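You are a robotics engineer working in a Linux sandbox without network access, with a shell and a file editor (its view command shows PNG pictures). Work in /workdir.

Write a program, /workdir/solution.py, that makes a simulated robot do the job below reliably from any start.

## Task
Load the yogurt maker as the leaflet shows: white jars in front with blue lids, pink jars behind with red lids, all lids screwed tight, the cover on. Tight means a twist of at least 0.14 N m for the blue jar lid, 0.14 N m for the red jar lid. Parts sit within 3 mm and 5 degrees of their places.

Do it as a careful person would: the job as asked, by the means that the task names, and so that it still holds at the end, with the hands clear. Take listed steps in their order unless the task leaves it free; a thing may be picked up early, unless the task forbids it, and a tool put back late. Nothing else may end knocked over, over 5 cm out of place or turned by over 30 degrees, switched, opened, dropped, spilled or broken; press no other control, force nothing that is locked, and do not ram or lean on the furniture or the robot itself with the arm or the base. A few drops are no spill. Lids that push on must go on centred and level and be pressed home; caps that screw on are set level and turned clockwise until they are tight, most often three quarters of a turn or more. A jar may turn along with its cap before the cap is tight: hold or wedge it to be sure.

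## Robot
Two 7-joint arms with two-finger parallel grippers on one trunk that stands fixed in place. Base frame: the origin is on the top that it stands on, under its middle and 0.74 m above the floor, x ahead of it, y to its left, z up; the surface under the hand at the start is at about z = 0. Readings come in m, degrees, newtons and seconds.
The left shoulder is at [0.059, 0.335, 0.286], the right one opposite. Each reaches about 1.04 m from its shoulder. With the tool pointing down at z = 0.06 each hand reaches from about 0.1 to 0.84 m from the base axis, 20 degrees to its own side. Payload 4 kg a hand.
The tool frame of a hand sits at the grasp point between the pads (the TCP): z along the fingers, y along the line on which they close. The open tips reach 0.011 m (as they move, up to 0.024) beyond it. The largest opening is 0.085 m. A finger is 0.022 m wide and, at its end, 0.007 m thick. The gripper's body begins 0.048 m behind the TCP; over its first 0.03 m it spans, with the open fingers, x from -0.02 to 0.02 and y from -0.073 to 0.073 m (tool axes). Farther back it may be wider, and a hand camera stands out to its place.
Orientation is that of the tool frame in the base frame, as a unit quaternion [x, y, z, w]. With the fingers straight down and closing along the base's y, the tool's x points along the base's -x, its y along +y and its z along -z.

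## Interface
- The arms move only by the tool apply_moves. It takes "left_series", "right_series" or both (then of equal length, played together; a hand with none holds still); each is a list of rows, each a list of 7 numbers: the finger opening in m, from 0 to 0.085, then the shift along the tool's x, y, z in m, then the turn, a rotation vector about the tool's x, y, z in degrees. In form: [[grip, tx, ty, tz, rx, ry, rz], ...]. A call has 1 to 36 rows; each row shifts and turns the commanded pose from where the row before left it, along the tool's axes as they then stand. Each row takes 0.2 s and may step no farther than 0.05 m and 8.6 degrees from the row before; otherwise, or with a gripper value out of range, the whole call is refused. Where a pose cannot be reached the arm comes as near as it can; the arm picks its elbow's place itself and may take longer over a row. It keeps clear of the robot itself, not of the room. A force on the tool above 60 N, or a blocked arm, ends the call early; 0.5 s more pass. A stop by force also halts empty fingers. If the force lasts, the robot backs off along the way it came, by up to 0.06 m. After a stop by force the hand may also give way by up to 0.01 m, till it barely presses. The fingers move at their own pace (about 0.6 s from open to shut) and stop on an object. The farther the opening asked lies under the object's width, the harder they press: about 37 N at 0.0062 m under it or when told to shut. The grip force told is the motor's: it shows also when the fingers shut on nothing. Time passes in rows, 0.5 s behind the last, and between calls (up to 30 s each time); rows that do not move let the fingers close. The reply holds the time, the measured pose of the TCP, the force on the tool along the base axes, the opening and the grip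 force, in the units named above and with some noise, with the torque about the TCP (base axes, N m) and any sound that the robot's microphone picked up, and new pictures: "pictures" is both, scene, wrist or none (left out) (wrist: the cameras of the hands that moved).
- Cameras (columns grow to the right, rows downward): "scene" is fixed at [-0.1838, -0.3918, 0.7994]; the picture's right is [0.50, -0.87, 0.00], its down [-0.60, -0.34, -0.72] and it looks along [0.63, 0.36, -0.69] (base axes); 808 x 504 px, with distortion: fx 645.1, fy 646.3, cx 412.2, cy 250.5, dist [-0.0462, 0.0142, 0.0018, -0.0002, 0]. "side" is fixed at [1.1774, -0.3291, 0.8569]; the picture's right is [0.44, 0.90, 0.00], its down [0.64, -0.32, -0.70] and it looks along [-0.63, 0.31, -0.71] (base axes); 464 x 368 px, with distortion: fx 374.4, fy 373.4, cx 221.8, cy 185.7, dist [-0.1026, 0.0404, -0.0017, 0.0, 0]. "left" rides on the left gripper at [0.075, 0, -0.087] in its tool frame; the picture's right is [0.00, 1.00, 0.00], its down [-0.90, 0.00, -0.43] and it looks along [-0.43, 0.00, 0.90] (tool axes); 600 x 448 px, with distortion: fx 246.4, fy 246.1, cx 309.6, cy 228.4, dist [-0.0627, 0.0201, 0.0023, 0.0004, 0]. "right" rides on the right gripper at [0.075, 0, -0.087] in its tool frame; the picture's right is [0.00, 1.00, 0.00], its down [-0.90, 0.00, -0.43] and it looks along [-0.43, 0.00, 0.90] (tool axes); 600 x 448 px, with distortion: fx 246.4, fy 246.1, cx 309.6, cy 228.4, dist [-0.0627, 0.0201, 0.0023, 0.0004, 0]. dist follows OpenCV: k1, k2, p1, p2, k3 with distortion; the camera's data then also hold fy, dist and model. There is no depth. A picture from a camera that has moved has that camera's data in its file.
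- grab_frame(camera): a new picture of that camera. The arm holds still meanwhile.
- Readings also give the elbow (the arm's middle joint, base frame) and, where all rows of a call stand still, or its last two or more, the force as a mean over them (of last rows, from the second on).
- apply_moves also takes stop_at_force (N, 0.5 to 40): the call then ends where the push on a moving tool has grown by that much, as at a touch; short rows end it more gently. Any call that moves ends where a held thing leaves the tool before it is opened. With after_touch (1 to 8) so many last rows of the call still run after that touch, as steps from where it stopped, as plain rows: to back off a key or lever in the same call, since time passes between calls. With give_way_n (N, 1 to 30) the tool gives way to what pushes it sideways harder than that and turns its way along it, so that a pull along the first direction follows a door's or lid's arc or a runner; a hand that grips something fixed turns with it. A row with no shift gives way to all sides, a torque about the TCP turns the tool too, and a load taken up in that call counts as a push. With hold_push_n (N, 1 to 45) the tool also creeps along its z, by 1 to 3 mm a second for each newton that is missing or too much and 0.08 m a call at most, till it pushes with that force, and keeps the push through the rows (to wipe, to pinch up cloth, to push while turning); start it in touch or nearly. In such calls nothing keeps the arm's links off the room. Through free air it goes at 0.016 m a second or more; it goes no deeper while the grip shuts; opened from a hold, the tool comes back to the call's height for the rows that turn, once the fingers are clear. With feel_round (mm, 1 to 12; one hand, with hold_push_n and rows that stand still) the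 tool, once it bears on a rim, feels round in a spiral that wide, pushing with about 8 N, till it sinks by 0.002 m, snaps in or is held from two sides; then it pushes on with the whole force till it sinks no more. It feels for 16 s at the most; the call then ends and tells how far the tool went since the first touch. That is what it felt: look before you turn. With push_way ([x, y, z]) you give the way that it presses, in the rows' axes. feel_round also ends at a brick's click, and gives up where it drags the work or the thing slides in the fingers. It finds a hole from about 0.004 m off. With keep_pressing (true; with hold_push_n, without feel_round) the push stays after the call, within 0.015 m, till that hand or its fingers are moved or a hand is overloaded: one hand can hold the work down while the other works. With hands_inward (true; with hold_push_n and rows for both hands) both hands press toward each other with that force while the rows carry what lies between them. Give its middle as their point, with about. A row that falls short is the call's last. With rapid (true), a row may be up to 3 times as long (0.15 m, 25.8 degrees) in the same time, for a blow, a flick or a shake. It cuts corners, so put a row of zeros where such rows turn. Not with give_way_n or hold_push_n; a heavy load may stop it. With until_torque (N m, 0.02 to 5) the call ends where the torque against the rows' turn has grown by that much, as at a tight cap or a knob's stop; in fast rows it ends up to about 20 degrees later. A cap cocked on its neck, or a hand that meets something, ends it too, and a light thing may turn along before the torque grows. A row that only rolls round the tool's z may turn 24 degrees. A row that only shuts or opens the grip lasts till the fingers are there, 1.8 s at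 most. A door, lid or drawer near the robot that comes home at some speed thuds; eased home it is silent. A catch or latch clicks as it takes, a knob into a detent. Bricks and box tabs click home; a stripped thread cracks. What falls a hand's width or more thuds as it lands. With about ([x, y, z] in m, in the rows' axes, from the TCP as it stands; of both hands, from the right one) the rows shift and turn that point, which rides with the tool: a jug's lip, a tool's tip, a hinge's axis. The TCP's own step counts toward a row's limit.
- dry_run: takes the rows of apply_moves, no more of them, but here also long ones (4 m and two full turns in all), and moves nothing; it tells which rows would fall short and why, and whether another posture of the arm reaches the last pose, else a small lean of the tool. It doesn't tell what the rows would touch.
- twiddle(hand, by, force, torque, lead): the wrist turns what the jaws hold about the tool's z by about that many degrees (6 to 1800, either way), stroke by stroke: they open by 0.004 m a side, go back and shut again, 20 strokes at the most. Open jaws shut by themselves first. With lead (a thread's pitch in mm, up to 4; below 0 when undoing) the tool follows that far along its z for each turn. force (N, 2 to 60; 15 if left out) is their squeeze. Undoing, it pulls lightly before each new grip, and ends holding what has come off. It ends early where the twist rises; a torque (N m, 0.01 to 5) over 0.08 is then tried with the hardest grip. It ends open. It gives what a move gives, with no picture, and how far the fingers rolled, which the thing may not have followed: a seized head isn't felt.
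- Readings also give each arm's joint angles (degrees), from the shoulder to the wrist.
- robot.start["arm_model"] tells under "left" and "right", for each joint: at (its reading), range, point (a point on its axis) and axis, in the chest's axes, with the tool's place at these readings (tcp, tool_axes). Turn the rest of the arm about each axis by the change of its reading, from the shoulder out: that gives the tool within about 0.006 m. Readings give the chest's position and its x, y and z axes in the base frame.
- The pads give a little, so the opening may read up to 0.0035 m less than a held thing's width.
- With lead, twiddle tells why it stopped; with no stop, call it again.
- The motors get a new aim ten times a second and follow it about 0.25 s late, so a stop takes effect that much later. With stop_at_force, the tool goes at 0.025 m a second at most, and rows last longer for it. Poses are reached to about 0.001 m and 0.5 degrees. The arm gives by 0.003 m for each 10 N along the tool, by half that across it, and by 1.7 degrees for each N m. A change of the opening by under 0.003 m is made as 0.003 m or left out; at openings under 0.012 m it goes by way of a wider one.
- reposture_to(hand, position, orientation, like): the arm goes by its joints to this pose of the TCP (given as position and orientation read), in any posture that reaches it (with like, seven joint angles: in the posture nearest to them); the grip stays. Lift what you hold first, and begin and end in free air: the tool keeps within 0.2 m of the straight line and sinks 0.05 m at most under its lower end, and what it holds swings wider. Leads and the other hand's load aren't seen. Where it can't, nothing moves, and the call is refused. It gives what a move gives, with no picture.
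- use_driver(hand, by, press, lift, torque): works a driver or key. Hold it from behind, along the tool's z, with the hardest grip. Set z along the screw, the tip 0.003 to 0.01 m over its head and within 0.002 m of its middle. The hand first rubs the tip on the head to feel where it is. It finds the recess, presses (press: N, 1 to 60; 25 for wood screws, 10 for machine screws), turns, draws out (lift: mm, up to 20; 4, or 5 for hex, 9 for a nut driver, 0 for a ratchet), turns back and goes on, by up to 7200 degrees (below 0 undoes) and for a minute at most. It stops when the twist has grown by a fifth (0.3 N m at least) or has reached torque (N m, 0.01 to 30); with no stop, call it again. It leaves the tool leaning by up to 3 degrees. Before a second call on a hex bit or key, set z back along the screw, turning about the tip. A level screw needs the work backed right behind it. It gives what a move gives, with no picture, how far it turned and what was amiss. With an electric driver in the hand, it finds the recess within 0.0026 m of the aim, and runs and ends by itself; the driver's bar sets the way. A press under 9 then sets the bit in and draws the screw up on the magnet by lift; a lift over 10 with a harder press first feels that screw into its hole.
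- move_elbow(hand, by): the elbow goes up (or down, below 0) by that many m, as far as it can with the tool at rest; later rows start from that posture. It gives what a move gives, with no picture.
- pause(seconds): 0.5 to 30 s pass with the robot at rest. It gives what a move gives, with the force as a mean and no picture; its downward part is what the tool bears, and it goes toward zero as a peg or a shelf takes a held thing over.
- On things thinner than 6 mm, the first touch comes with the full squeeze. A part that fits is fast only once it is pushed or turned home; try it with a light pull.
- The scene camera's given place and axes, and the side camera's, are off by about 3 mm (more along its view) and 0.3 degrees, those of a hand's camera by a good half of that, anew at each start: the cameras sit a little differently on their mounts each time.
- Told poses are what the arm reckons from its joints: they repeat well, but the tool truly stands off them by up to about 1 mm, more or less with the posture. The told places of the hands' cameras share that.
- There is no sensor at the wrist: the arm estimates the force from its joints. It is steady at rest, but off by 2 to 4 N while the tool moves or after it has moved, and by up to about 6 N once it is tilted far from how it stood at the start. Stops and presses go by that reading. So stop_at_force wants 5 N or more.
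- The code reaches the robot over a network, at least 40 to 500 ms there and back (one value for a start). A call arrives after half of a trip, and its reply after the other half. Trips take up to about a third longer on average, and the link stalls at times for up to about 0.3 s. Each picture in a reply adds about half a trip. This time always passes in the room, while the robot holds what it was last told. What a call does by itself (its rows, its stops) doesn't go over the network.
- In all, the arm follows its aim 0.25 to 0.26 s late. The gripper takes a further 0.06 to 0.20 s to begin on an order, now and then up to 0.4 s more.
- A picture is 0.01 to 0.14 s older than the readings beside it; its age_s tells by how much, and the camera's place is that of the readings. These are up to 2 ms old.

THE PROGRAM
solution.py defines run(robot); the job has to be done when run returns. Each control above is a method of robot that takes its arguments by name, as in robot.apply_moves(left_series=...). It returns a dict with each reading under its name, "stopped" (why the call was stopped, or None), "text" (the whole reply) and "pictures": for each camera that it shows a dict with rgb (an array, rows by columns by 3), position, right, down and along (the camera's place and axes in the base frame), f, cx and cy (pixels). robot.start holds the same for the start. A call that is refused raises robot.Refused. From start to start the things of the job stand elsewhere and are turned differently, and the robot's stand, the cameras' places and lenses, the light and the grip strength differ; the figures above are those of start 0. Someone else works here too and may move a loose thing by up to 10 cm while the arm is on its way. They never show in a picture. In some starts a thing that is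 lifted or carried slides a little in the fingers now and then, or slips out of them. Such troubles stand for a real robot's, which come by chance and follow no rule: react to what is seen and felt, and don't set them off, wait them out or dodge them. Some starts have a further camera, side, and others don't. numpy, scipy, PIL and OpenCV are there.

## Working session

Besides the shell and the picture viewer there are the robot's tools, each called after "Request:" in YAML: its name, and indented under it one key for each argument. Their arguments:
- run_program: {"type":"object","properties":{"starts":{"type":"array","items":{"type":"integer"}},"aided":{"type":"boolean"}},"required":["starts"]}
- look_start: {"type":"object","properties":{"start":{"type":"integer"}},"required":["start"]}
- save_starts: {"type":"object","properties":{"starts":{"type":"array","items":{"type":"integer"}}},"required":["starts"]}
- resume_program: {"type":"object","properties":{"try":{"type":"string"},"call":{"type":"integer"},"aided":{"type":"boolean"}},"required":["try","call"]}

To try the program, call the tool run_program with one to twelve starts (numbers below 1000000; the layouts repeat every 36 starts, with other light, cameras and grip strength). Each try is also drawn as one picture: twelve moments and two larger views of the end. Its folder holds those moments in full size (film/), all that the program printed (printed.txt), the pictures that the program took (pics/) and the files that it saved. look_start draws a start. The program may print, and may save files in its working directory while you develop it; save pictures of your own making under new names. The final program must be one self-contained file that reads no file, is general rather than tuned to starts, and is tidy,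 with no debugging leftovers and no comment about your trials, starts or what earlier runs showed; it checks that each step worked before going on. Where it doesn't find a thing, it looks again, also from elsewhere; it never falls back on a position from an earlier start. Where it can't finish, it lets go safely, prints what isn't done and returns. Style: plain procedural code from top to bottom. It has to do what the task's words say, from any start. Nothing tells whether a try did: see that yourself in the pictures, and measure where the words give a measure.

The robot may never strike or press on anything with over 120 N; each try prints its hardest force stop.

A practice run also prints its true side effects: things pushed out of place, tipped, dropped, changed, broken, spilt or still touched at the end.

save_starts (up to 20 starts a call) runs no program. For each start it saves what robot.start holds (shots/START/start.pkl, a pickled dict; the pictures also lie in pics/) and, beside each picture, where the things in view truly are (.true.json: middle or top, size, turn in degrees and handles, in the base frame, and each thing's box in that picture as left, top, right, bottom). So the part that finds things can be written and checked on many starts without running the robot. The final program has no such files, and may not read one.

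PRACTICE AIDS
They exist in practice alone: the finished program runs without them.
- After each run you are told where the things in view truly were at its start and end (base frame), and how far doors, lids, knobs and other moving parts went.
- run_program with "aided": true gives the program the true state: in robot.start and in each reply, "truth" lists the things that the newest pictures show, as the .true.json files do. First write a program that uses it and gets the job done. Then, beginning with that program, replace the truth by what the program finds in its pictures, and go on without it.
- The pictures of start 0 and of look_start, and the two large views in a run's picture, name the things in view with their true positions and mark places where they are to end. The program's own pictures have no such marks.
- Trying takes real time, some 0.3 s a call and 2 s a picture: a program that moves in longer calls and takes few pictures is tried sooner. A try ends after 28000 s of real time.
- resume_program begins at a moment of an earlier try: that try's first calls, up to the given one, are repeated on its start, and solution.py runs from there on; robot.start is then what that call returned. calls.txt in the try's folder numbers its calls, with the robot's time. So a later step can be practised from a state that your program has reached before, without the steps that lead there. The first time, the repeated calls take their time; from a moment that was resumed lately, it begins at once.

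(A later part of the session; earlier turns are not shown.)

```bash
cd /workdir; cat src/c_see.py src/c_survey.py
```

```text
# ---------------------------------------------------------------- pictures

def ramp(values, zero, one):
    return np.clip((values - zero) / (one - zero), 0, 1)


def colour_maps(rgb):
    """For each of COLOURS, how well each pixel matches it, and a tone that steps at its edges.

    Colours are judged against the green top, which takes out the light and the colour cast.
    """
    smooth = cv2.GaussianBlur(np.float32(rgb), (0, 0), 0.7)
    red, green, blue = cv2.split(np.log((smooth + 4) / (1 - 0.7 * smooth / 255)))
    warm, cool = red - green, blue - green
    top = (warm < 0) & (cool < -0.15) & (smooth[..., 1] > 50)
    warm, cool, light = (plane - (np.median(plane[top]) if top.mean() > 0.02 else usual)
                         for plane, usual in ((warm, -0.15), (cool, -0.38), (green, 5.4)))
    not_wood = ramp(cool, -0.14, -0.04)
    pale = np.maximum(ramp(warm, 0.07, 0.13) * ramp(light, -0.5, -0.2), ramp(light, 0.5, 0.8))
    matches = [ramp(warm, 0.8, 1.1) * not_wood,
               ramp(cool - warm, 0.33, 0.53),
               ramp(warm, 0.3, 0.42) * ramp(warm, 1.15, 0.9) * ramp(cool, 0.02, 0.11),
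               pale * ramp(warm, 0.46, 0.35) * not_wood,
               ramp(cool - warm, 0.06, 0.14) * ramp(light, 0.6, 0.35),
               ramp(light, 0.5, 0.2),
               ramp(np.hypot(warm, cool), 0.24, 0.16)]
    # White yogurt behind its glass is a little less warm than the other white things.
    usual = np.median(warm[matches[3] >= 0.9 * matches[3].max()])
    matches.append(matches[3] * ramp(usual - warm, 0, 0.06) * ramp(cool - warm, 0.14, 0.06))
    tones = [warm / 4, (cool - warm) / 2, warm, warm + light / 4, cool, -np.exp(light) / 6]
    return np.float32(matches), np.float32(tones)


def project(view, points):
    x, y, depth = np.moveaxis((points - view["position"]) @ view["axes"], -1, 0)
    x, y = (np.clip(value / np.maximum(depth, 1e-4), -2.5, 2.5) for value in (x, y))
    k1, k2, p1, p2, k3 = view["dist"]
    r2 = x * x + y * y
    scale = 1 + r2 * (k1 + r2 * (k2 + r2 * k3))
    return np.float32(np.stack([
        view["cx"] + view["f"] * (x * scale + 2 * p1 * x * y + p2 * (r2 + 2 * x * x)),
        view["cy"] + view["fy"] * (y * scale + 2 * p2 * x * y + p1 * (r2 + 2 * y * y))], -1))


def sample(plane, pixels):
    return cv2.remap(plane, pixels, None, cv2.INTER_LINEAR)


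def blank_out(mask, view, points):
    """Clear the mask where a convex body, given by its points, covers the picture."""
    hull = cv2.convexHull(np.int32(project(view, points)))
    cv2.fillConvexPoly(mask, hull, 0)
    cv2.polylines(mask, [hull], True, 0, 5)


def mount(view):
    """Put the camera where it was told to be, corrected by what is known of its mount."""
    told, error = view["told"], S["mount"][view["hand"]]
    axes = np.transpose([told["right"], told["down"], told["along"]])
    view["position"] = told["position"] + axes @ error[:3]
    view["axes"] = axes @ Rotation.from_rotvec(error[3:]).as_matrix()


def make_view(hand, picture):
    """A hand camera's picture with its colour maps and a mask of what the hand leaves free."""
    view = dict(picture, told=picture, hand=hand)
    view["matches"], view["tones"] = colour_maps(picture["rgb"])
    mount(view)
    view["free"] = np.pad(np.ones(np.subtract(view["rgb"].shape[:2], 8), np.float32), 4)
    position, axes = tool_frame(hand)
    for low, high in hand_boxes(S["reading"][hand + "_grip_width"])[:7]:
        blank_out(view["free"], view, position + box_edges(low, high, 0.01) @ axes.T)
    return view


def look(hand):
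    return make_view(hand, S["robot"].grab_frame(camera=hand)["pictures"][hand])


# ---------------------------------------------------------------- outlines

def edge_rows(points, outward, low, high, colour):
    """Rows of an outline: a point, its outward way, the foot and top of its wall, its colour."""
    rest = [np.broadcast_to(value, len(points)) for value in (low, high, COLOURS.index(colour))]
    return np.column_stack([points, np.broadcast_to(outward, np.shape(points)), *rest])


def round_outline(radius, low, high, colour, middle=(0, 0)):
    outward = circle(1, 0, 40)[:, :2]
    return edge_rows(middle + radius * outward, outward, low, high, colour)


def box_outline(half, low, high, colour, count, sense=1):
    """The sides of a rectangle, with the colour inside it or, with sense -1, outside."""
    rows = []
    for outward in SIDES:
        along = np.abs(outward[::-1]) * half
        shares = np.linspace(-0.9, 0.9, max(4, int(count * along.sum() / half.max())))
        points = outward * half + np.outer(shares, along)
        rows.append(edge_rows(points, sense * outward, low, high, colour))
    return np.vstack(rows)


def lying_outline(colour):
    """A jar on its side with its mouth toward x: the yogurt's sides and ends, and the glass rim."""
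    z = GRIPS["lying"]["height"] / 2
    rows = [edge_rows(np.c_[np.linspace(-0.025, 0.011, 8), [side * YOGURT_RADIUS] * 8], [0, side],
                      z - 0.005, z + 0.005, colour) for side in (-1, 1)]
    for x, radius, shade in ((-0.029, YOGURT_RADIUS, colour), (0.019, 0.021, colour),
                             (0.033, 0.0225, "clear")):
        y, half = radius * np.sin(np.linspace(-1, 1, 10)), radius * np.cos(np.linspace(-1, 1, 10))
        rows.append(edge_rows(np.c_[[x] * 10, y], [np.sign(x), 0], z - half, z + half, shade))
    return np.vstack(rows)


def outline(kind):
    """The edges by which a kind of thing is found."""
    colour = kind.split()[0]
    if kind.endswith("lid"):
        return round_outline(0.0279, 0.005, GRIPS["lid"]["height"], colour)
    if kind.endswith("jar"):
        return round_outline(YOGURT_RADIUS, *YOGURT_Z, colour)
    if kind.endswith("lying"):
        return lying_outline(colour)
    if kind.endswith("endwise"):
        return lying_outline(colour)[:, [1, 0, 3, 2, 4, 5, 6]]
    if kind == "cover":
        return np.vstack([box_outline(HANDLE_HALF, COVER_HEIGHT, HANDLE_TOP, "blue", 14),
                          box_outline(COVER_HALF, 0, COVER_HEIGHT, "clear", 14)])
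    if kind == "base":
        wells = [round_outline(WELL_RADIUS, DECK_Z, DECK_Z, "dark", middle)[::2]
                 for well, middle in enumerate(WELLS) if not in_well(well)]
        return np.vstack([box_outline(BASE_HALF, DECK_Z, RIM_Z, "blue", 30), *wells,
                          box_outline(BASE_HALF - RIM_WIDTH, DECK_Z, RIM_Z, "dark", 30, -1)])
    rows, ends = [], LEAFLET_LENGTH / 2 * np.array([-1, 1])
    for share in (0, 0.25, 0.5, 0.75, 1):
        y, z = LEAFLET_LEAN * share, LEAFLET_HEIGHT * share
        if share in (0, 1):
            points, outward = np.c_[np.linspace(*ends, 14)[1:-1], [y] * 12], [0, 4 * share - 2]
        else:
            points, outward = np.c_[np.repeat(ends, 4), [y] * 8], np.repeat([[-2, 0], [2, 0]], 4, 0)
        rows.append(edge_rows(points, outward, z, z, "white"))
    return np.vstack(rows)


def free_mask(view, thing):
    """Where neither the hand nor another part may hide the thing in the picture."""
    mask = view["free"].copy()
    for other in S["things"]:
        beside = apart(other, thing) > 0.02
        if shape_of(other) in ROUND:
            hides = beside or thing["kind"] == "base"
        else:
            hides = beside and other["kind"] == "base" and thing["place"][2] == 0
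        if hides:
            blank_out(mask, view, to_world(other, body_points(shape_of(other))))
    return mask


def find_edges(view, mask, thing, reach):
    """Seek the edge across each free point of the thing's outline.

    Gives the points, how many pixels each edge moves as its point is shifted, and how many
    pixels away the edges were found (nan where there is none).
    """
    rows = outline(thing["kind"])
    points = to_world(thing, rows[:, :3] * [1, 1, 0])
    outward = (rows[:, 2:5] * [1, 1, 0]) @ spin(thing["yaw"]).T
    away = ((points - view["position"]) * outward).sum(1)
    points[:, 2] += np.where(away > 0, rows[:, 5], rows[:, 4])
    pixels = project(view, points)
    along, across = (project(view, points + 0.001 * way) - pixels
                     for way in (np.cross(outward, [0, 0, 1]), outward))
    normals = along[:, ::-1] * [1, -1] / (np.linalg.norm(along, axis=1, keepdims=True) + 1e-9)
    scale = 1000 * (normals * across).sum(1)
    normals, scale = normals * np.sign(scale)[:, None], np.abs(scale)
    rates = outward * scale[:, None]
    rates[:, 2] = scale * away / (view["position"][2] - points[:, 2])

    steps = np.arange(-60, 61) / 2
    lines = np.float32(pixels[:, None] + steps[:, None] * normals[:, None])
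    tones = np.array([sample(tone, lines) for tone in view["tones"]])
    tones = tones[rows[:, 6].astype(int), np.arange(len(rows))]
    free = cv2.erode(sample(mask, lines), np.ones((1, 7))) > 0.9
    drops = np.roll(tones, 3, 1) - np.roll(tones, -3, 1)
    near = free & (np.abs(steps) <= np.clip(reach * scale, 2.5, 27)[:, None])
    best = np.where(near, drops, -1).argmax(1)
    before, peak, after = np.take_along_axis(drops, best[:, None] + [-1, 0, 1], 1).T
    misses = steps[best] + (after - before) / (4 * np.maximum(2 * peak - before - after, 1e-6))
    misses[(peak < 0.05) | (peak < before) | (peak < after)] = np.nan
    seen = free[:, steps == 0].ravel()
    return points[seen], rates[seen], misses[seen]


def robust_step(rates, misses, doubts):
    """The change that explains most of the misses; doubts tell how large its parts may be."""
    known = np.isfinite(misses)
    rates, misses = rates[known] * doubts, misses[known]
    step = np.zeros(len(doubts))
    for spread in (16, 8, 4, 2, 1.2, 0.8, 0.8):
        weighted = rates.T / (1 + ((misses - rates @ step) / spread) ** 2) ** 2
        step = np.linalg.solve(weighted @ rates + np.eye(len(doubts)), weighted @ misses)
    return step * doubts


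def fit(views, thing, calibrate=False):
    """Move the thing a little, till its outline lies on the edges in the views.

    With calibrate, the camera's mount is corrected along with it. Gives the share of the free
    outline that lies on an edge, or nan if too little of it is free.
    """
    masks = [free_mask(view, thing) for view in views]
    doubts = np.r_[0.004, 0.004, 0, 0.03 * (shape_of(thing) not in ROUND),
                   calibrate * np.repeat([0.002, 0.003], 3)]
    for reach in (0.01, 0.005, 0.003, 0.002):
        all_rates, misses = [], []
        for view, mask in zip(views, masks):
            mount(view)
            points, rates, missed = find_edges(view, mask, thing, reach)
            all_rates.append(np.c_[rates, np.cross(points - thing["place"], rates)[:, 2],
                                   -rates @ view["axes"],
                                   -np.cross(points - view["position"], rates) @ view["axes"]])
            misses.append(missed)
        misses = np.concatenate(misses)
        step = robust_step(np.vstack(all_rates), misses, doubts)
        thing["place"] = thing["place"] + step[:3]
        thing["yaw"] += np.degrees(step[3])
        S["mount"][views[0]["hand"]] += step[4:]
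    return np.mean(np.abs(misses) < 1.5) if len(misses) >= 14 else np.nan


def confirm(views, thing, share=0.45):
    """Whether the thing shows where it is thought to be; if so, its place is refined."""
    before = dict(thing)
    if fit(views, thing) > share and np.linalg.norm(thing["place"] - before["place"]) < 0.01:
        return True
    thing.update(before)
    return False


def has_toppled(view, jar):
    """Whether the jar lies on its side. If so, it is noted as lying, its mouth toward its yaw."""
    tries = [dict(jar, kind=jar["kind"] + " lying", yaw=yaw) for yaw in range(0, 360, 15)]
    shares = np.nan_to_num([fit([view], tried) for tried in tries])
    toppled = shares.max() > max(0.48, fit([view], dict(jar)))
    if toppled:
        jar.update(tries[shares.argmax()])
    return toppled


def is_upturned(view, lid):
    """Whether the lid lies open side up: then a dark ring shows between its middle and its rim."""
    rings = [circle(radius, GRIPS["lid"]["height"], 48) for radius in np.linspace(0.018, 0.027, 10)]
    pixels = project(view, to_world(lid, rings))
    shade = np.log(sample(np.float32(view["rgb"]).sum(2), pixels) + 20)
    inside, outside = np.maximum.accumulate(shade), np.maximum.accumulate(shade[::-1])[::-1]
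    return np.median((np.minimum(inside, outside) - shade).max(0)) > 0.14


# ---------------------------------------------------------------- searching the top

def layer(views, colour, z, doubt=0.5):
    """A map of how well the plane at this height matches the colour.

    Close views count most, and the doubt counts against what is seen only from afar.
    """
    points = np.dstack([*GRID, np.full(GRID[0].shape, z)])
    total, weight = 0, doubt
    for view in views:
        pixels = project(view, points)
        distance = np.linalg.norm(points - view["position"], axis=2)
        seen = sample(view["free"], pixels) * (view["position"][2] - z) / distance ** 3
        total, weight = total + seen * sample(view["matches"][colour], pixels), weight + seen
    return np.float32(total / weight)


def votes(views, kind):
    """Maps of how well the outline fits at each place, and of the yaw at which it fits best."""
    rows = outline(kind)
    if kind == "base":
        rows = rows[rows[:, 6] == COLOURS.index("blue")]
    layers = {key: layer(views, int(key[1]), key[0]) for key in set(map(tuple, rows[:, 5:]))}
    yaws = np.arange(0, {"base": 180, "cover": 180, "leaflet": 360}.get(kind, 1), 3)
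    size = int(np.linalg.norm(rows[:, :2], axis=1).max() / CELL) + 6
    scores = np.zeros((len(yaws), *GRID[0].shape), np.float32)
    for score, turn in zip(scores, spin(yaws)[:, :2, :2]):
        for key, plane in layers.items():
            own = rows[(rows[:, 5:] == key).all(1)]
            kernel = np.zeros((2 * size + 1, 2 * size + 1), np.float32)
            for out, sign in ((-0.003, 1), (0.007, -1)):
                cells = (own[:, :2] + out * own[:, 2:4]) @ turn.T / CELL + size
                np.add.at(kernel, tuple(np.rint(cells).astype(int).T), sign / len(rows))
            score += cv2.filter2D(plane, -1, kernel, borderType=cv2.BORDER_REPLICATE)
    return scores.max(0), yaws[scores.argmax(0)]


def has_room(place):
    """Whether a thing can stand there: in front of the wall, and not where another one is."""
    nearest = min(distances(place + [0, 0, 0.01], row) for row in standing_prisms())
    return nearest > 0.015 and behind_leaflet(place) < LEAFLET_LEAN


def bare_spots(views):
    """Spots well in front of the wall that have nothing but the top's green round them."""
    bare = cv2.erode(layer(views, COLOURS.index("green"), 0), np.ones((27, 27)), borderValue=0)
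    places = np.dstack([*GRID, 0 * bare])[::13, ::13]
    places = places[(bare[::13, ::13] > 0.5) & (behind_leaflet(places) < -0.1)]
    return [dict(place=place, yaw=0.0) for place in places]


def carry_along():
    """What is in the wells goes with the base."""
    for thing in S["things"]:
        if thing["well"] is not None:
            thing.update(resting_spot(thing["well"], thing["place"][2]))


def search(views):
    """Find all that isn't in a well. Gives the kinds of which some are missing."""
    S["things"] = [thing for thing in S["things"] if thing["well"] is not None]
    for kind, count in COUNTS.items():
        scores, yaws = votes(views, kind)
        while len(found(kind)) < count and scores.max() > (0.5 if kind == "leaflet" else 0.34):
            cell = np.unravel_index(scores.argmax(), scores.shape)
            place = np.array([GRID[0][cell], GRID[1][cell], 0])
            scores[np.hypot(GRID[0] - place[0], GRID[1] - place[1]) < 0.045] = 0
            thing = dict(kind=kind, place=place, yaw=float(yaws[cell]), well=None)
            if kind == "base":
                thing["yaw"] = S["base"]["yaw"] + wrap(thing["yaw"] - S["base"]["yaw"], 180)
            if kind == "leaflet" or ((kind == "base" or has_room(place))
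                                     and fit(views, thing) > 0.4):
                S["things"].append(thing)
        if kind == "base" and found(kind):
            S["base"] = found(kind)[0]
            carry_along()
    return [kind for kind, count in COUNTS.items() if len(found(kind)) < count]


def survey():
    """Look over the top from above till all is found. Gives the views and what is missing."""
    views = []
    for shift in SURVEY_SHIFTS:
        for hand in ("left", "right") if S["working"] == "left" else ("right", "left"):
            S["opening"][hand] = 0.085
            for pose in [*(SURVEY[hand] + np.array(shift)), PARK[hand]]:
                if travel(hand, pose):
                    views.append(look(hand))
        missing = search(views[-12:])
        if not missing:
            break
    S["bare"] = bare_spots(views[-12:])
    return views, missing


def stray_middle(views, kind):
    """Where a part lies on the base or the cover: the space in which the views see its colour."""
    colour = COLOURS.index(kind.split()[0].replace("white", "cream"))
    views = [dict(view, free=free_mask(view, S["base"])) for view in views]
    heights = np.arange(0.008, 0.12, 2 * CELL)
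    points = np.stack(np.broadcast_arrays(*GRID, heights[:, None, None]), -1)
    near = [distances(points, thing_prisms(thing)[0]) < 0.07
            for thing in [S["base"], *found("cover")]]
    scores = np.array([layer(views, colour, z, 8) for z in heights]) * np.any(near, 0)
    for row in standing_prisms():
        scores[distances(points, row) <= 0] = 0
    scores = gaussian_filter(scores, (1, 3, 3))
    if scores.max() < 0.2:
        return None
    around = np.abs(points - points.reshape(-1, 3)[scores.argmax()]).max(-1) < 0.04
    return points[around & (scores > 0.8 * scores.max())].mean(0)


def calibrate(hand):
    """Look down on the base from three sides, which shows how the camera sits on its mount."""
    use_hand(hand)
    x, y = -toward_shoulder(hand, S["base"]["place"])
    swing = np.degrees(np.arctan2(y, x))
    spot = S["arms"][hand]["shoulder"] + spin(swing) @ [np.clip(np.hypot(x, y), 0.3, 0.62), 0, 0]
    views = [look(hand) for turn, z in ((-100, 0.25), (0, 0.19), (100, 0.25))
             if travel(hand, np.r_[spot[:2], z, swing + turn, 0])]
    if len(views) > 1 and fit(views, S["base"], calibrate=True) > 0.6:
        return True
    S["mount"][hand] = np.zeros(6)
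    return False


def read_wall(view, side):
    """Tells 1 if that long wall of the base has the lettering, -1 if the socket, else 0."""
    z, x = np.mgrid[0.004:0.046:0.001, -0.125:0.125:0.001]
    wall = np.dstack([-side * x, np.full_like(x, side * BASE_HALF[1]), z])
    pixels = project(view, to_world(S["base"], wall))
    shade = sample(np.float32(view["rgb"][..., 0]), pixels) + 4
    ink = 1 - shade / cv2.morphologyEx(shade, cv2.MORPH_CLOSE, np.ones((27, 27)))
    patches = [(abs(x - middle) < half) & (abs(z - height) < 0.003) for middle, half, height
               in ((-0.064, 0.045, 0.0095), (0.01, 0.015, 0.0095), (-0.073, 0.008, 0.029))]
    if sample(free_mask(view, S["base"]), pixels)[np.any(patches, 0)].mean() < 0.9:
        return 0
    letters, blank, socket = (ink[patch].mean() for patch in patches)
    return int(letters - blank > 0.08 and socket < 0.15) - int(socket > 0.35 and letters < 0.2)


def wall_poses(side, along, out):
    """Poses in which the camera looks at a long wall of the base from above a spot before it."""
    turns = np.arange(0, 360, 45)
    outward = S["base"]["yaw"] + np.degrees(np.arctan2(side * out, along))
    poses = np.c_[np.zeros((len(turns), 3)), outward + turns, 10 - 35 * np.cos(np.radians(turns))]
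    eye = to_world(S["base"], [along, side * (BASE_HALF[1] + out), 0.23])
    poses[:, :3] = eye - orientation(poses) @ CAMERA_PLACE
    return poses


def find_front():
    """Look at the base's free long wall, and set its yaw so that the front row is in front."""
    base = S["base"]
    side = np.sign((base["place"] - found("leaflet")[0]["place"]) @ spin(base["yaw"])[:, 1])
    for along, out in WALL_VIEWS:
        poses = wall_poses(side, along, out)
        for hand in (S["working"], OTHER[S["working"]]):
            costs = pose_costs(hand, poses, 0.085, obstacles(hand, ahead=True))
            if np.isfinite(costs.min()):
                use_hand(hand)
                marks = travel(hand, poses[costs.argmin()]) and read_wall(look(hand), side)
                if marks:
                    base["yaw"] += 180 * (marks == side)
                    return True
    return False


def get_bearings():
    """Find the things, the cameras' mounts and the base's front."""
    for hand in HANDS:
        pose = pose_now(hand)
        if pose[2] < 0.33:
            pose[:2] += 0.08 * toward_shoulder(hand, pose)
            straight(hand, at_height(pose, 0.33))
    for _ in range(3):
        views, missing = survey()
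        if missing:
            raise Trouble("not found: " + ", ".join(missing))
        if calibrate("left") and calibrate("right") and find_front():
            for thing in S["things"]:
                confirm(views, thing)
            return
    raise Trouble("the base and its front can't be made out")
```

```bash
cd /workdir; cat src/b_motion.py
```

```text
# ---------------------------------------------------------------- geometry

def spin(degrees, axis="z"):
    """Rotation matrices about one of the axes."""
    vector = np.multiply.outer(degrees, np.eye(3)["xyz".index(axis)])
    return Rotation.from_rotvec(vector, degrees=True).as_matrix()


def wrap(degrees, period=360.0):
    return (degrees + period / 2) % period - period / 2


def orientation(poses):
    return spin(poses[..., 3]) @ spin(-poses[..., 4], "y") @ np.diag([1.0, -1.0, -1.0])


def heading_of(axes):
    return np.degrees(np.arctan2(axes[..., 0, 1], -axes[..., 1, 1]))


def at_height(poses, z):
    moved = np.array(poses, float)
    moved[..., 2] = z
    return moved


def to_world(thing, points):
    return thing["place"] + np.asarray(points) @ spin(thing["yaw"]).T


def shape_of(thing):
    return thing["kind"].split()[-1]


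def apart(thing, other):
    return np.linalg.norm((thing["place"] - other["place"])[:2])


def found(kind):
    return [thing for thing in S["things"] if thing["kind"] == kind]


def behind_leaflet(points):
    """How far the points lie behind the leaflet's lower edge, toward the wall.

    Till the leaflet is found, the wall is taken to be right beside the left arm.
    """
    assumed = dict(place=S["arms"]["left"]["shoulder"] - [0, LEAFLET_LEAN, 0], yaw=0.0)
    leaflet = [*found("leaflet"), assumed][0]
    return (points - leaflet["place"]) @ spin(leaflet["yaw"])[:, 1]


def resting_spot(well, z):
    """A place in a well or, with none, over the base's middle, and the base's yaw."""
    middle = (0, 0) if well is None else WELLS[well]
    return dict(place=to_world(S["base"], [*middle, z]), yaw=S["base"]["yaw"])


def in_well(well):
    return [thing for thing in S["things"] if well is not None and thing["well"] == well]


def tool_frame(hand):
    reading = S["reading"]
    return (np.array(reading[hand + "_position"]),
            Rotation.from_quat(reading[hand + "_orientation"]).as_matrix())


def pose_now(hand):
    position, axes = tool_frame(hand)
    return np.r_[position, heading_of(axes), np.degrees(np.arctan2(axes[2, 0], -axes[2, 2]))]


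def downward(hand):
    """Straight down, in the tool's axes."""
    return (-tool_frame(hand)[1][2]).tolist()


def toward_shoulder(hand, place):
    """The level way from a place to the shoulder."""
    return S["arms"][hand]["shoulder"][:2] - place[:2]


def joints_now(hand):
    return np.array(S["reading"][hand + "_joint angles"], float)


def tip_reach(opening):
    """How far the fingertips stand beyond the TCP."""
    return np.interp(opening, [0.012, 0.03, 0.055, 0.07, 0.085],
                     [0.0248, 0.0239, 0.0206, 0.0168, 0.0114])


# ---------------------------------------------------------------- the arms

def read_arm(start, hand):
    """The arm's model in the base frame; its points end with the TCP."""
    model, chest = start["arm_model"][hand], np.array(start["chest axes"])
    axes = np.array(model["axis"]) @ chest
    axes /= np.linalg.norm(axes, axis=1, keepdims=True)
    points = np.array(model["point"] + [model["tcp"]]) @ chest + start["chest position"]
    return dict(at=np.array(model["at"]), range=np.array(model["range"]), axes=axes,
                cross=np.cross(np.eye(3), axes[:, None]), points=points,
                tool=(np.array(model["tool_axes"]) @ chest).T, shoulder=points[1],
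                links=np.linalg.norm(np.diff(points[1::2], axis=0), axis=1))


def forward(hand, joints):
    """The joints' points with the TCP, the joints' axes, and the tool's axes."""
    arm = S["arms"][hand]
    angles = np.radians(joints - arm["at"])[..., None, None]
    steps = (np.eye(3) + np.sin(angles) * arm["cross"]
             + (1 - np.cos(angles)) * (arm["cross"] @ arm["cross"]))
    turn = np.broadcast_to(np.eye(3), joints.shape[:-1] + (3, 3))
    points, axes = [turn @ arm["points"][0]], []
    for i in range(7):
        axes.append(turn @ arm["axes"][i])
        turn = turn @ steps[..., i, :, :]
        points.append(points[-1] + turn @ (arm["points"][i + 1] - arm["points"][i]))
    return np.stack(points, -2), np.stack(axes, -2), turn @ arm["tool"]


def wrist_offset(hand, poses):
    """The wrist's place as seen from the shoulder."""
    arm = S["arms"][hand]
    return poses[..., :3] - arm["links"][2] * orientation(poses)[..., 2] - arm["shoulder"]


def elbow_up(hand, poses):
    """Joint angles that reach the poses with the elbow straight up."""
    upper, fore, _ = S["arms"][hand]["links"]
    x, y, z = np.moveaxis(wrist_offset(hand, poses), -1, 0)
    span = np.sqrt(x * x + y * y + z * z)
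    bend = np.arccos(np.clip((span ** 2 - upper ** 2 - fore ** 2) / (2 * upper * fore), -1, 1))
    lean = np.arccos(z / span) - np.arctan2(fore * np.sin(bend), upper + fore * np.cos(bend))
    swing, lean, bend = np.degrees([np.arctan2(y, x), lean, bend])
    _, axes, tool = forward(hand, np.zeros(7))
    forearm = spin(swing) @ spin(lean + bend, "y")
    rest = np.swapaxes(forearm, -1, -2) @ orientation(poses) @ tool.T
    side = np.where(rest[..., 0, 2] < 0, -1, 1)
    wrist = np.degrees([np.arctan2(side * rest[..., 1, 2], side * rest[..., 0, 2]),
                        side * np.arccos(np.clip(rest[..., 2, 2], -1, 1)),
                        np.arctan2(side * rest[..., 2, 1], -side * rest[..., 2, 0])])
    senses = np.sign(axes[:, 1] + axes[:, 2])
    return np.stack([swing, lean, 0 * swing, bend, *wrist], -1) * senses


def track(hand, joints, poses):
    """The joint angles with which the arm will follow the poses."""
    followed = []
    for position, wanted in zip(poses[:, :3], orientation(poses)):
        for _ in range(2):
            points, axes, tool = forward(hand, joints)
            error = np.r_[position - points[-1], np.cross(tool.T, wanted.T).sum(0) / 2]
            rates = np.hstack([np.cross(axes, points[-1] - points[:-1]), axes])
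            step = rates @ np.linalg.solve(rates.T @ rates + 1e-5 * np.eye(6), error)
            joints = joints + np.degrees(step)
        followed.append(joints)
    return np.array(followed)


def joint_room(hand, joints):
    """Degrees left to the nearest limit; a stretched elbow counts as one."""
    low, high = S["arms"][hand]["range"].T
    room = np.minimum(joints - low, high - joints).min(-1)
    return np.minimum(room, joints[..., 3] - 8)


# ---------------------------------------------------------------- keeping clear

def hand_boxes(opening):
    """Boxes (low and high corner, tool frame) round the fingers, the body and the camera."""
    tip, inner = tip_reach(opening), opening / 2
    finger = np.array([
        [[-0.011, inner, tip - 0.006], [0.011, inner + 0.007, tip]],
        [[-0.0135, inner, tip - 0.038], [0.0135, inner + 0.014, tip - 0.006]],
        [[-0.02, inner, -0.088], [0.02, min(inner + 0.036, 0.075), tip - 0.038]]])
    body = [[[-0.02, -0.06, -0.095], [0.02, 0.06, -0.048]],
            [[-0.058, -0.02, -0.125], [-0.03, 0.02, -0.083]],
            [[0.062, -0.015, -0.118], [0.10, 0.015, -0.083]],
            [[0.04, -0.047, -0.175], [0.075, 0.047, -0.14]]]
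    return np.concatenate([finger, finger * [1, -1, 1], body])


def box_edges(low, high, spacing):
    """Points along the edges of a box."""
    counts = np.ceil(np.abs(np.subtract(high, low)) / spacing).astype(int) + 1
    shares = np.stack(np.meshgrid(*[np.linspace(0, 1, n) for n in counts]), -1).reshape(-1, 3)
    return low + shares[(shares % 1 == 0).sum(1) >= 2] * np.subtract(high, low)


def circle(radius, z, count):
    angles = np.linspace(0, 2 * np.pi, count, endpoint=False)
    return np.c_[radius * np.cos(angles), radius * np.sin(angles), np.full(count, z)]


def body_points(shape):
    """Points round the foot and the top of a part."""
    if shape == "base":
        return box_edges(np.r_[-BASE_HALF, 0], np.r_[BASE_HALF, RIM_Z], 0.05)
    if shape == "cover":
        return box_edges(np.r_[-COVER_HALF, 0], np.r_[COVER_HALF, COVER_HEIGHT], 0.025)
    grip = GRIPS[shape]
    return np.vstack([circle(grip["width"] / 2, z, 16) for z in (0, grip["height"])])


def load_points(hand):
    """Points round what the hand holds, in the tool frame, allowing for it to slide down."""
    held = S["held"]
    if held is None or held["hand"] != hand:
        return np.zeros((0, 3))
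    points = body_points(shape_of(held["thing"]))
    points[points[:, 2] == 0, 2] = -0.01
    return held["offset"] + points @ held["axes"].T


def prism(middle, half, radius=0.0, axes=np.eye(3), margin=0.0):
    """An obstacle: a box whose cross-section is grown by a radius."""
    return np.r_[middle, half, radius, margin, axes.ravel()]


def rod(start, end, radius, margin=0.015):
    along = np.subtract(end, start)
    axes = Rotation.align_vectors([along], [[0, 0, 1]])[0].as_matrix()
    half = [0, 0, np.linalg.norm(along) / 2 + radius]
    return prism(start + along / 2, half, radius, axes, margin)


def thing_prisms(thing):
    shape, axes = shape_of(thing), spin(thing["yaw"])
    if shape == "leaflet":
        slope = axes @ spin(-np.degrees(np.arctan2(LEAFLET_LEAN, LEAFLET_HEIGHT)), "x")
        half = np.array([LEAFLET_LENGTH / 2, 0.05, np.hypot(LEAFLET_LEAN, LEAFLET_HEIGHT) / 2])
        return [prism(thing["place"] + slope @ (half * [0, 1, 1]), half, 0, slope, 0.015)]
    if shape == "base":
        rims = [prism(to_world(thing, [*(side * (BASE_HALF - RIM_WIDTH / 2)), 0]),
                      [*np.where(side, RIM_WIDTH / 2, BASE_HALF), RIM_Z], 0, axes)
                for side in SIDES]
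        return [prism(thing["place"], [*BASE_HALF, DECK_Z], 0, axes), *rims]
    if shape == "cover":
        return [prism(to_world(thing, [0, 0, top / 2]), [*half, top / 2], 0, axes)
                for half, top in ((COVER_HALF, COVER_HEIGHT), (HANDLE_HALF, HANDLE_TOP))]
    half = [0, 0, GRIPS[shape]["height"] / 2]
    return [prism(thing["place"] + half, half, GRIPS[shape]["width"] / 2)]


def standing_prisms(skip=()):
    """The camera mast, the arms' columns, and the things that aren't skipped."""
    prisms = [prism([0, 0, 0], [0, 0, 0.09], 0.052, margin=0.01),
              prism([-0.02, 0, 0.1], [0.095, 0.028, 0.01], margin=0.01),
              rod([-0.005, 0, 0.11], [-0.19, 0, 0.85], 0.02)]
    prisms += [prism(arm["shoulder"] * [1, 1, 0], [0, 0, 0.33], 0.05, margin=0.015)
               for arm in S["arms"].values()]
    held = [S["held"]["thing"]] if S["held"] else []
    for thing in S["things"]:
        if not any(thing is skipped for skipped in [*skip, *held]):
            prisms += thing_prisms(thing)
    return prisms


def obstacles(hand, skip=(), ahead=False):
    """What stands about, and the other arm: in planning ahead parked, with a wider berth."""
    other = OTHER[hand]
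    points, _, tool = forward(other, elbow_up(other, PARK[other]) if ahead else joints_now(other))
    berth = 0.03 if ahead else 0.012
    return standing_prisms(skip) + [
        rod(points[1], points[3], 0.06, berth), rod(points[3], points[5], 0.055, berth),
        rod(points[5], points[7] - 0.1 * tool[:, 2], 0.05, berth),
        prism(points[7] + tool @ [0.02, 0, -0.075], [0.08, 0.075, 0.1], 0, tool, berth)]


def distances(points, row):
    """How far the points are from an obstacle, less its margin."""
    beyond = np.maximum(np.abs((points - row[:3]) @ row[8:].reshape(3, 3)) - row[3:6], 0)
    sideways = np.maximum(np.hypot(beyond[..., 0], beyond[..., 1]) - row[6], 0)
    return np.hypot(sideways, beyond[..., 2]) - row[7]


def gaps(hand, joints, poses, opening, prisms, loaded=True):
    """For each posture and obstacle, its distance from the arm, the hand and the hand's load.

    The hand is taken to be at the poses or, with none, where the joints put it.
    """
    chain, _, axes = forward(hand, joints)
    shoulder, elbow, wrist, tcp = np.moveaxis(chain[:, 1::2], 1, 0)
    if poses is not None:
        tcp, axes = poses[:, :3], orientation(poses)
    local = [box_edges(low, high, 0.016) for low, high in hand_boxes(opening)]
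    local = np.vstack(local + [load_points(hand)] * loaded)
    points = tcp[:, None] + local @ np.swapaxes(axes, 1, 2)
    links = [np.linspace(shoulder, elbow, 9, axis=1)[:, 4:], np.linspace(elbow, wrist, 7, axis=1),
             np.linspace(wrist, tcp - 0.14 * axes[..., 2], 5, axis=1)]
    radii = np.r_[np.zeros(len(local)), [0.06] * 6, [0.052] * 7, [0.046] * 4]
    points = np.concatenate([points] + links, 1)
    return np.array([(distances(points, row) - radii).min(1) for row in prisms]).T


def pose_costs(hand, poses, opening, prisms):
    """How awkward each pose is: near a limit or near a thing. Infinite where it can't be taken."""
    joints = elbow_up(hand, poses)
    room = joint_room(hand, joints)
    costs = np.full(len(poses), np.inf)
    able = np.flatnonzero(room > 4)
    if len(able):
        joints = joints[able]
        near = gaps(hand, joints, poses[able], opening, prisms, loaded=False)
        sideways = np.sin(np.radians(joints[:, 4:6])).prod(1)
        costs[able] = (4 * np.exp(-np.maximum(near, 0) / 0.005).sum(1)
                       + 4 * np.exp(-room[able] / 8) + (joints[:, 6] / 140) ** 2
                       + 4 * sideways ** 2 + np.where(near.min(1) < 0.002, np.inf, 0))
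    return costs


# ---------------------------------------------------------------- moving

def note(reading):
    """Keep the newest reading, and let a held thing go along with its hand."""
    S["reading"] = reading
    if S["held"]:
        held = S["held"]
        position, axes = tool_frame(held["hand"])
        turned = axes @ held["axes"]
        held["thing"]["place"] = position + axes @ held["offset"]
        held["thing"]["yaw"] = np.degrees(np.arctan2(turned[1, 0], turned[0, 0]))
    return reading


def play(hand, rows, **options):
    """Run rows of shifts and turns. Tells whether they ran to their end."""
    rows = [[S["opening"][hand], *map(float, row)] for row in rows]
    S["lag"][hand] = np.zeros(6)
    for first in range(0, len(rows), 36):
        series = {hand + "_series": rows[first:first + 36]}
        if note(S["robot"].apply_moves(**series, **options))["stopped"]:
            return False
    return True


def rows_through(hand, poses):
    """The rows that lead from where the tool stands through the poses."""
    position, axes = tool_frame(hand)
    positions = np.vstack([position, poses[:, :3]])
    frames = np.concatenate([[axes], orientation(poses)])
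    back = np.swapaxes(frames[:-1], 1, 2)
    shifts = (back @ np.diff(positions, axis=0)[..., None])[..., 0]
    return np.hstack([shifts, Rotation.from_matrix(back @ frames[1:]).as_rotvec(degrees=True)])


def follow(hand, poses, **options):
    """Move through the poses. Rows count from the arm's last aim, which the tool lags behind."""
    rows = rows_through(hand, poses)
    rows[0] -= S["lag"][hand]
    done = play(hand, rows, **options)
    lag = rows_through(hand, poses[-1:])[0]
    if done and np.linalg.norm(lag[:3]) < 0.002 and np.linalg.norm(lag[3:]) < 1:
        S["lag"][hand] = 0.7 * lag
    return done


def spaced(poses, step):
    """The same way in steps that fit a row, without its first pose."""
    moves = np.diff(poses, axis=0)
    lengths = np.maximum(np.linalg.norm(moves[:, :3], axis=1) / step,
                         np.hypot(moves[:, 3], moves[:, 4]) / 7.5)
    along = np.r_[0, np.cumsum(lengths + 1e-9)]
    marks = np.linspace(0, along[-1], int(np.ceil(along[-1])) + 1)[1:]
    return np.stack([np.interp(marks, along, column) for column in poses.T], 1)


def straight(hand, goal, step=0.03, **options):
    """A short move in a straight line."""
    start, goal = pose_now(hand), np.array(goal, float)
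    goal[3] = start[3] + wrap(goal[3] - start[3])
    return follow(hand, spaced(np.array([start, goal]), step), **options)


def rise_to(hand, z):
    """Go up. A stretched arm is too weak to lift, so it draws in as it goes.

    Fingers that spring back from a push end a call early, so it tries several times.
    """
    goal = at_height(pose_now(hand), z)
    inward = toward_shoulder(hand, goal)
    goal[:2] += inward * max(0, 1 - LIFTING_REACH / np.linalg.norm(inward))
    for _ in range(6):
        if straight(hand, goal, 0.02):
            return
    raise Trouble(f"the {hand} hand is stuck")


def set_opening(hand, opening):
    """Move the fingers and give the width that they come to."""
    if opening != S["opening"][hand]:
        S["opening"][hand] = opening
        play(hand, np.zeros((2, 6)))
    return S["reading"][hand + "_grip_width"]


def way_is_clear(hand, poses, forearm_roll=100):
    """Whether the arm can follow the poses, coming no nearer to anything than it may."""
    reach = S["arms"][hand]["links"][:2].sum() - 0.003
    if np.linalg.norm(wrist_offset(hand, poses), axis=1).max() > reach:
        return False
    followed = np.vstack([joints_now(hand), track(hand, joints_now(hand), poses)])
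    room = joint_room(hand, followed)
    if room.min() < min(3, room[0] - 0.5) or abs(followed[-1, 4]) > forearm_roll:
        return False
    if np.abs(np.diff(followed, axis=0)).max() > 25:
        return False
    # The elbow keeps in front of the wall, or near its shoulder.
    shoulder, elbow = behind_leaflet(forward(hand, followed)[0][:, [1, 3]]).T
    if elbow.max() > max(0.1, shoulder[0] + 0.02, elbow[0] + 0.005):
        return False
    near = gaps(hand, followed, np.vstack([pose_now(hand), poses]), S["opening"][hand],
                obstacles(hand))
    ends = np.minimum(near[0], np.maximum(near[-1], 0.003))
    return bool((near >= np.minimum(0.004, ends - 0.002)).all())


def ways(hand, goal):
    """Ways to a pose, the plainest first: round the shoulder or straight, flat or arched."""
    start, goal = pose_now(hand), np.array(goal, float)
    shares = np.linspace(0, 1, 41)
    postures = np.linspace(joints_now(hand), elbow_up(hand, goal), len(shares))
    headings = np.unwrap(heading_of(forward(hand, postures)[2]), period=360)
    unwound = start[3] + headings[-1] - headings[0]
    goal[3] = unwound + wrap(goal[3] - unwound)
    line = np.linspace(start, goal, len(shares))
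    wrist = wrist_offset(hand, line) @ [1, 1j, 0]
    bow = wrist[0] * (wrist[-1] / wrist[0]) ** shares - wrist
    arch = np.minimum(1, 5 * np.minimum(shares, 1 - shares))
    for rise in (0.0, 0.03, 0.08, 0.16, 0.25):
        for curve in (1.0, 0.0, 2.5, -2.0):
            way = line.copy()
            way[:, :3] += np.c_[curve * bow.real, curve * bow.imag, rise * arch]
            yield spaced(way, 0.03 if S["held"] else 0.04)


def go_by_joints(hand, goal):
    """Turn the joints to the goal's posture, if there is room for the tool to stray on the way."""
    postures = np.linspace(joints_now(hand), elbow_up(hand, goal), 15)
    way = forward(hand, postures)[0][:, -1]
    stray = np.linalg.norm(way - np.linspace(way[0], way[-1], len(way)), axis=1)
    # The arm itself keeps clear of its own column.
    prisms = [row for row in obstacles(hand) if np.linalg.norm(toward_shoulder(hand, row)) > 0.01]
    near = gaps(hand, postures, None, S["opening"][hand], prisms).min(1)
    if (near < 0.015 + stray / 2).any() or joint_room(hand, postures[-1]) < 4:
        return False
    quaternion = Rotation.from_matrix(orientation(goal)).as_quat()
    S["lag"][hand] = np.zeros(6)
    with contextlib.suppress(S["robot"].Refused):
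        note(S["robot"].reposture_to(hand=hand, position=goal[:3].tolist(),
                                     orientation=quaternion.tolist(), like=postures[-1].tolist()))
    return np.linalg.norm(pose_now(hand)[:3] - goal[:3]) < 0.015


def raise_elbow(hand, slack):
    """Bring the elbow back up if the upper arm has rolled by more than the slack."""
    if abs(joints_now(hand)[2]) > 35:
        S["lag"][hand] = np.zeros(6)
        note(S["robot"].move_elbow(hand=hand, by=0.4))
    if abs(joints_now(hand)[2]) > slack:
        go_by_joints(hand, pose_now(hand))


def go_direct(hand, goal):
    """Take the plainest clear way to a pose. Tells whether the hand got there."""
    for slack in (18, 4):
        raise_elbow(hand, slack)
        for way in ways(hand, goal):
            if way_is_clear(hand, way):
                return follow(hand, way) and np.linalg.norm(pose_now(hand)[:3] - goal[:3]) < 0.015
    return False


def travel(hand, goal):
    """Go to a pose through free air, if need be by high stops. Tells whether it got there."""
    if go_direct(hand, goal):
        return True
    stop = pose_now(hand)
    stop[:2] += 0.2 * (STAGING[hand] - stop[:2])
    stop[2], stop[4] = max(stop[2], 0.3), stop[4] if S["held"] else 0
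    for stop in (stop, np.r_[STAGING[hand], 0.36, 0, goal[4]]):
        if not S["reading"]["stopped"] and go_direct(hand, stop) and go_direct(hand, goal):
            return True
    if S["held"] or S["reading"]["stopped"]:
        return False
    up = spaced(np.array([pose_now(hand), at_height(pose_now(hand), 0.35)]), 0.04)
    if pose_now(hand)[2] < 0.3 and way_is_clear(hand, up, 170):
        follow(hand, up)
    return any(go_by_joints(hand, stop) and go_direct(hand, goal)
               for stop in (pose_now(hand), PARK[hand]))


def park(hand):
    if np.linalg.norm(pose_now(hand)[:3] - PARK[hand][:3]) > 0.03 and not travel(hand, PARK[hand]):
        raise Trouble(f"the {hand} arm finds no way to its resting place")


def use_hand(hand):
    park(OTHER[hand])
    S["working"] = hand
```

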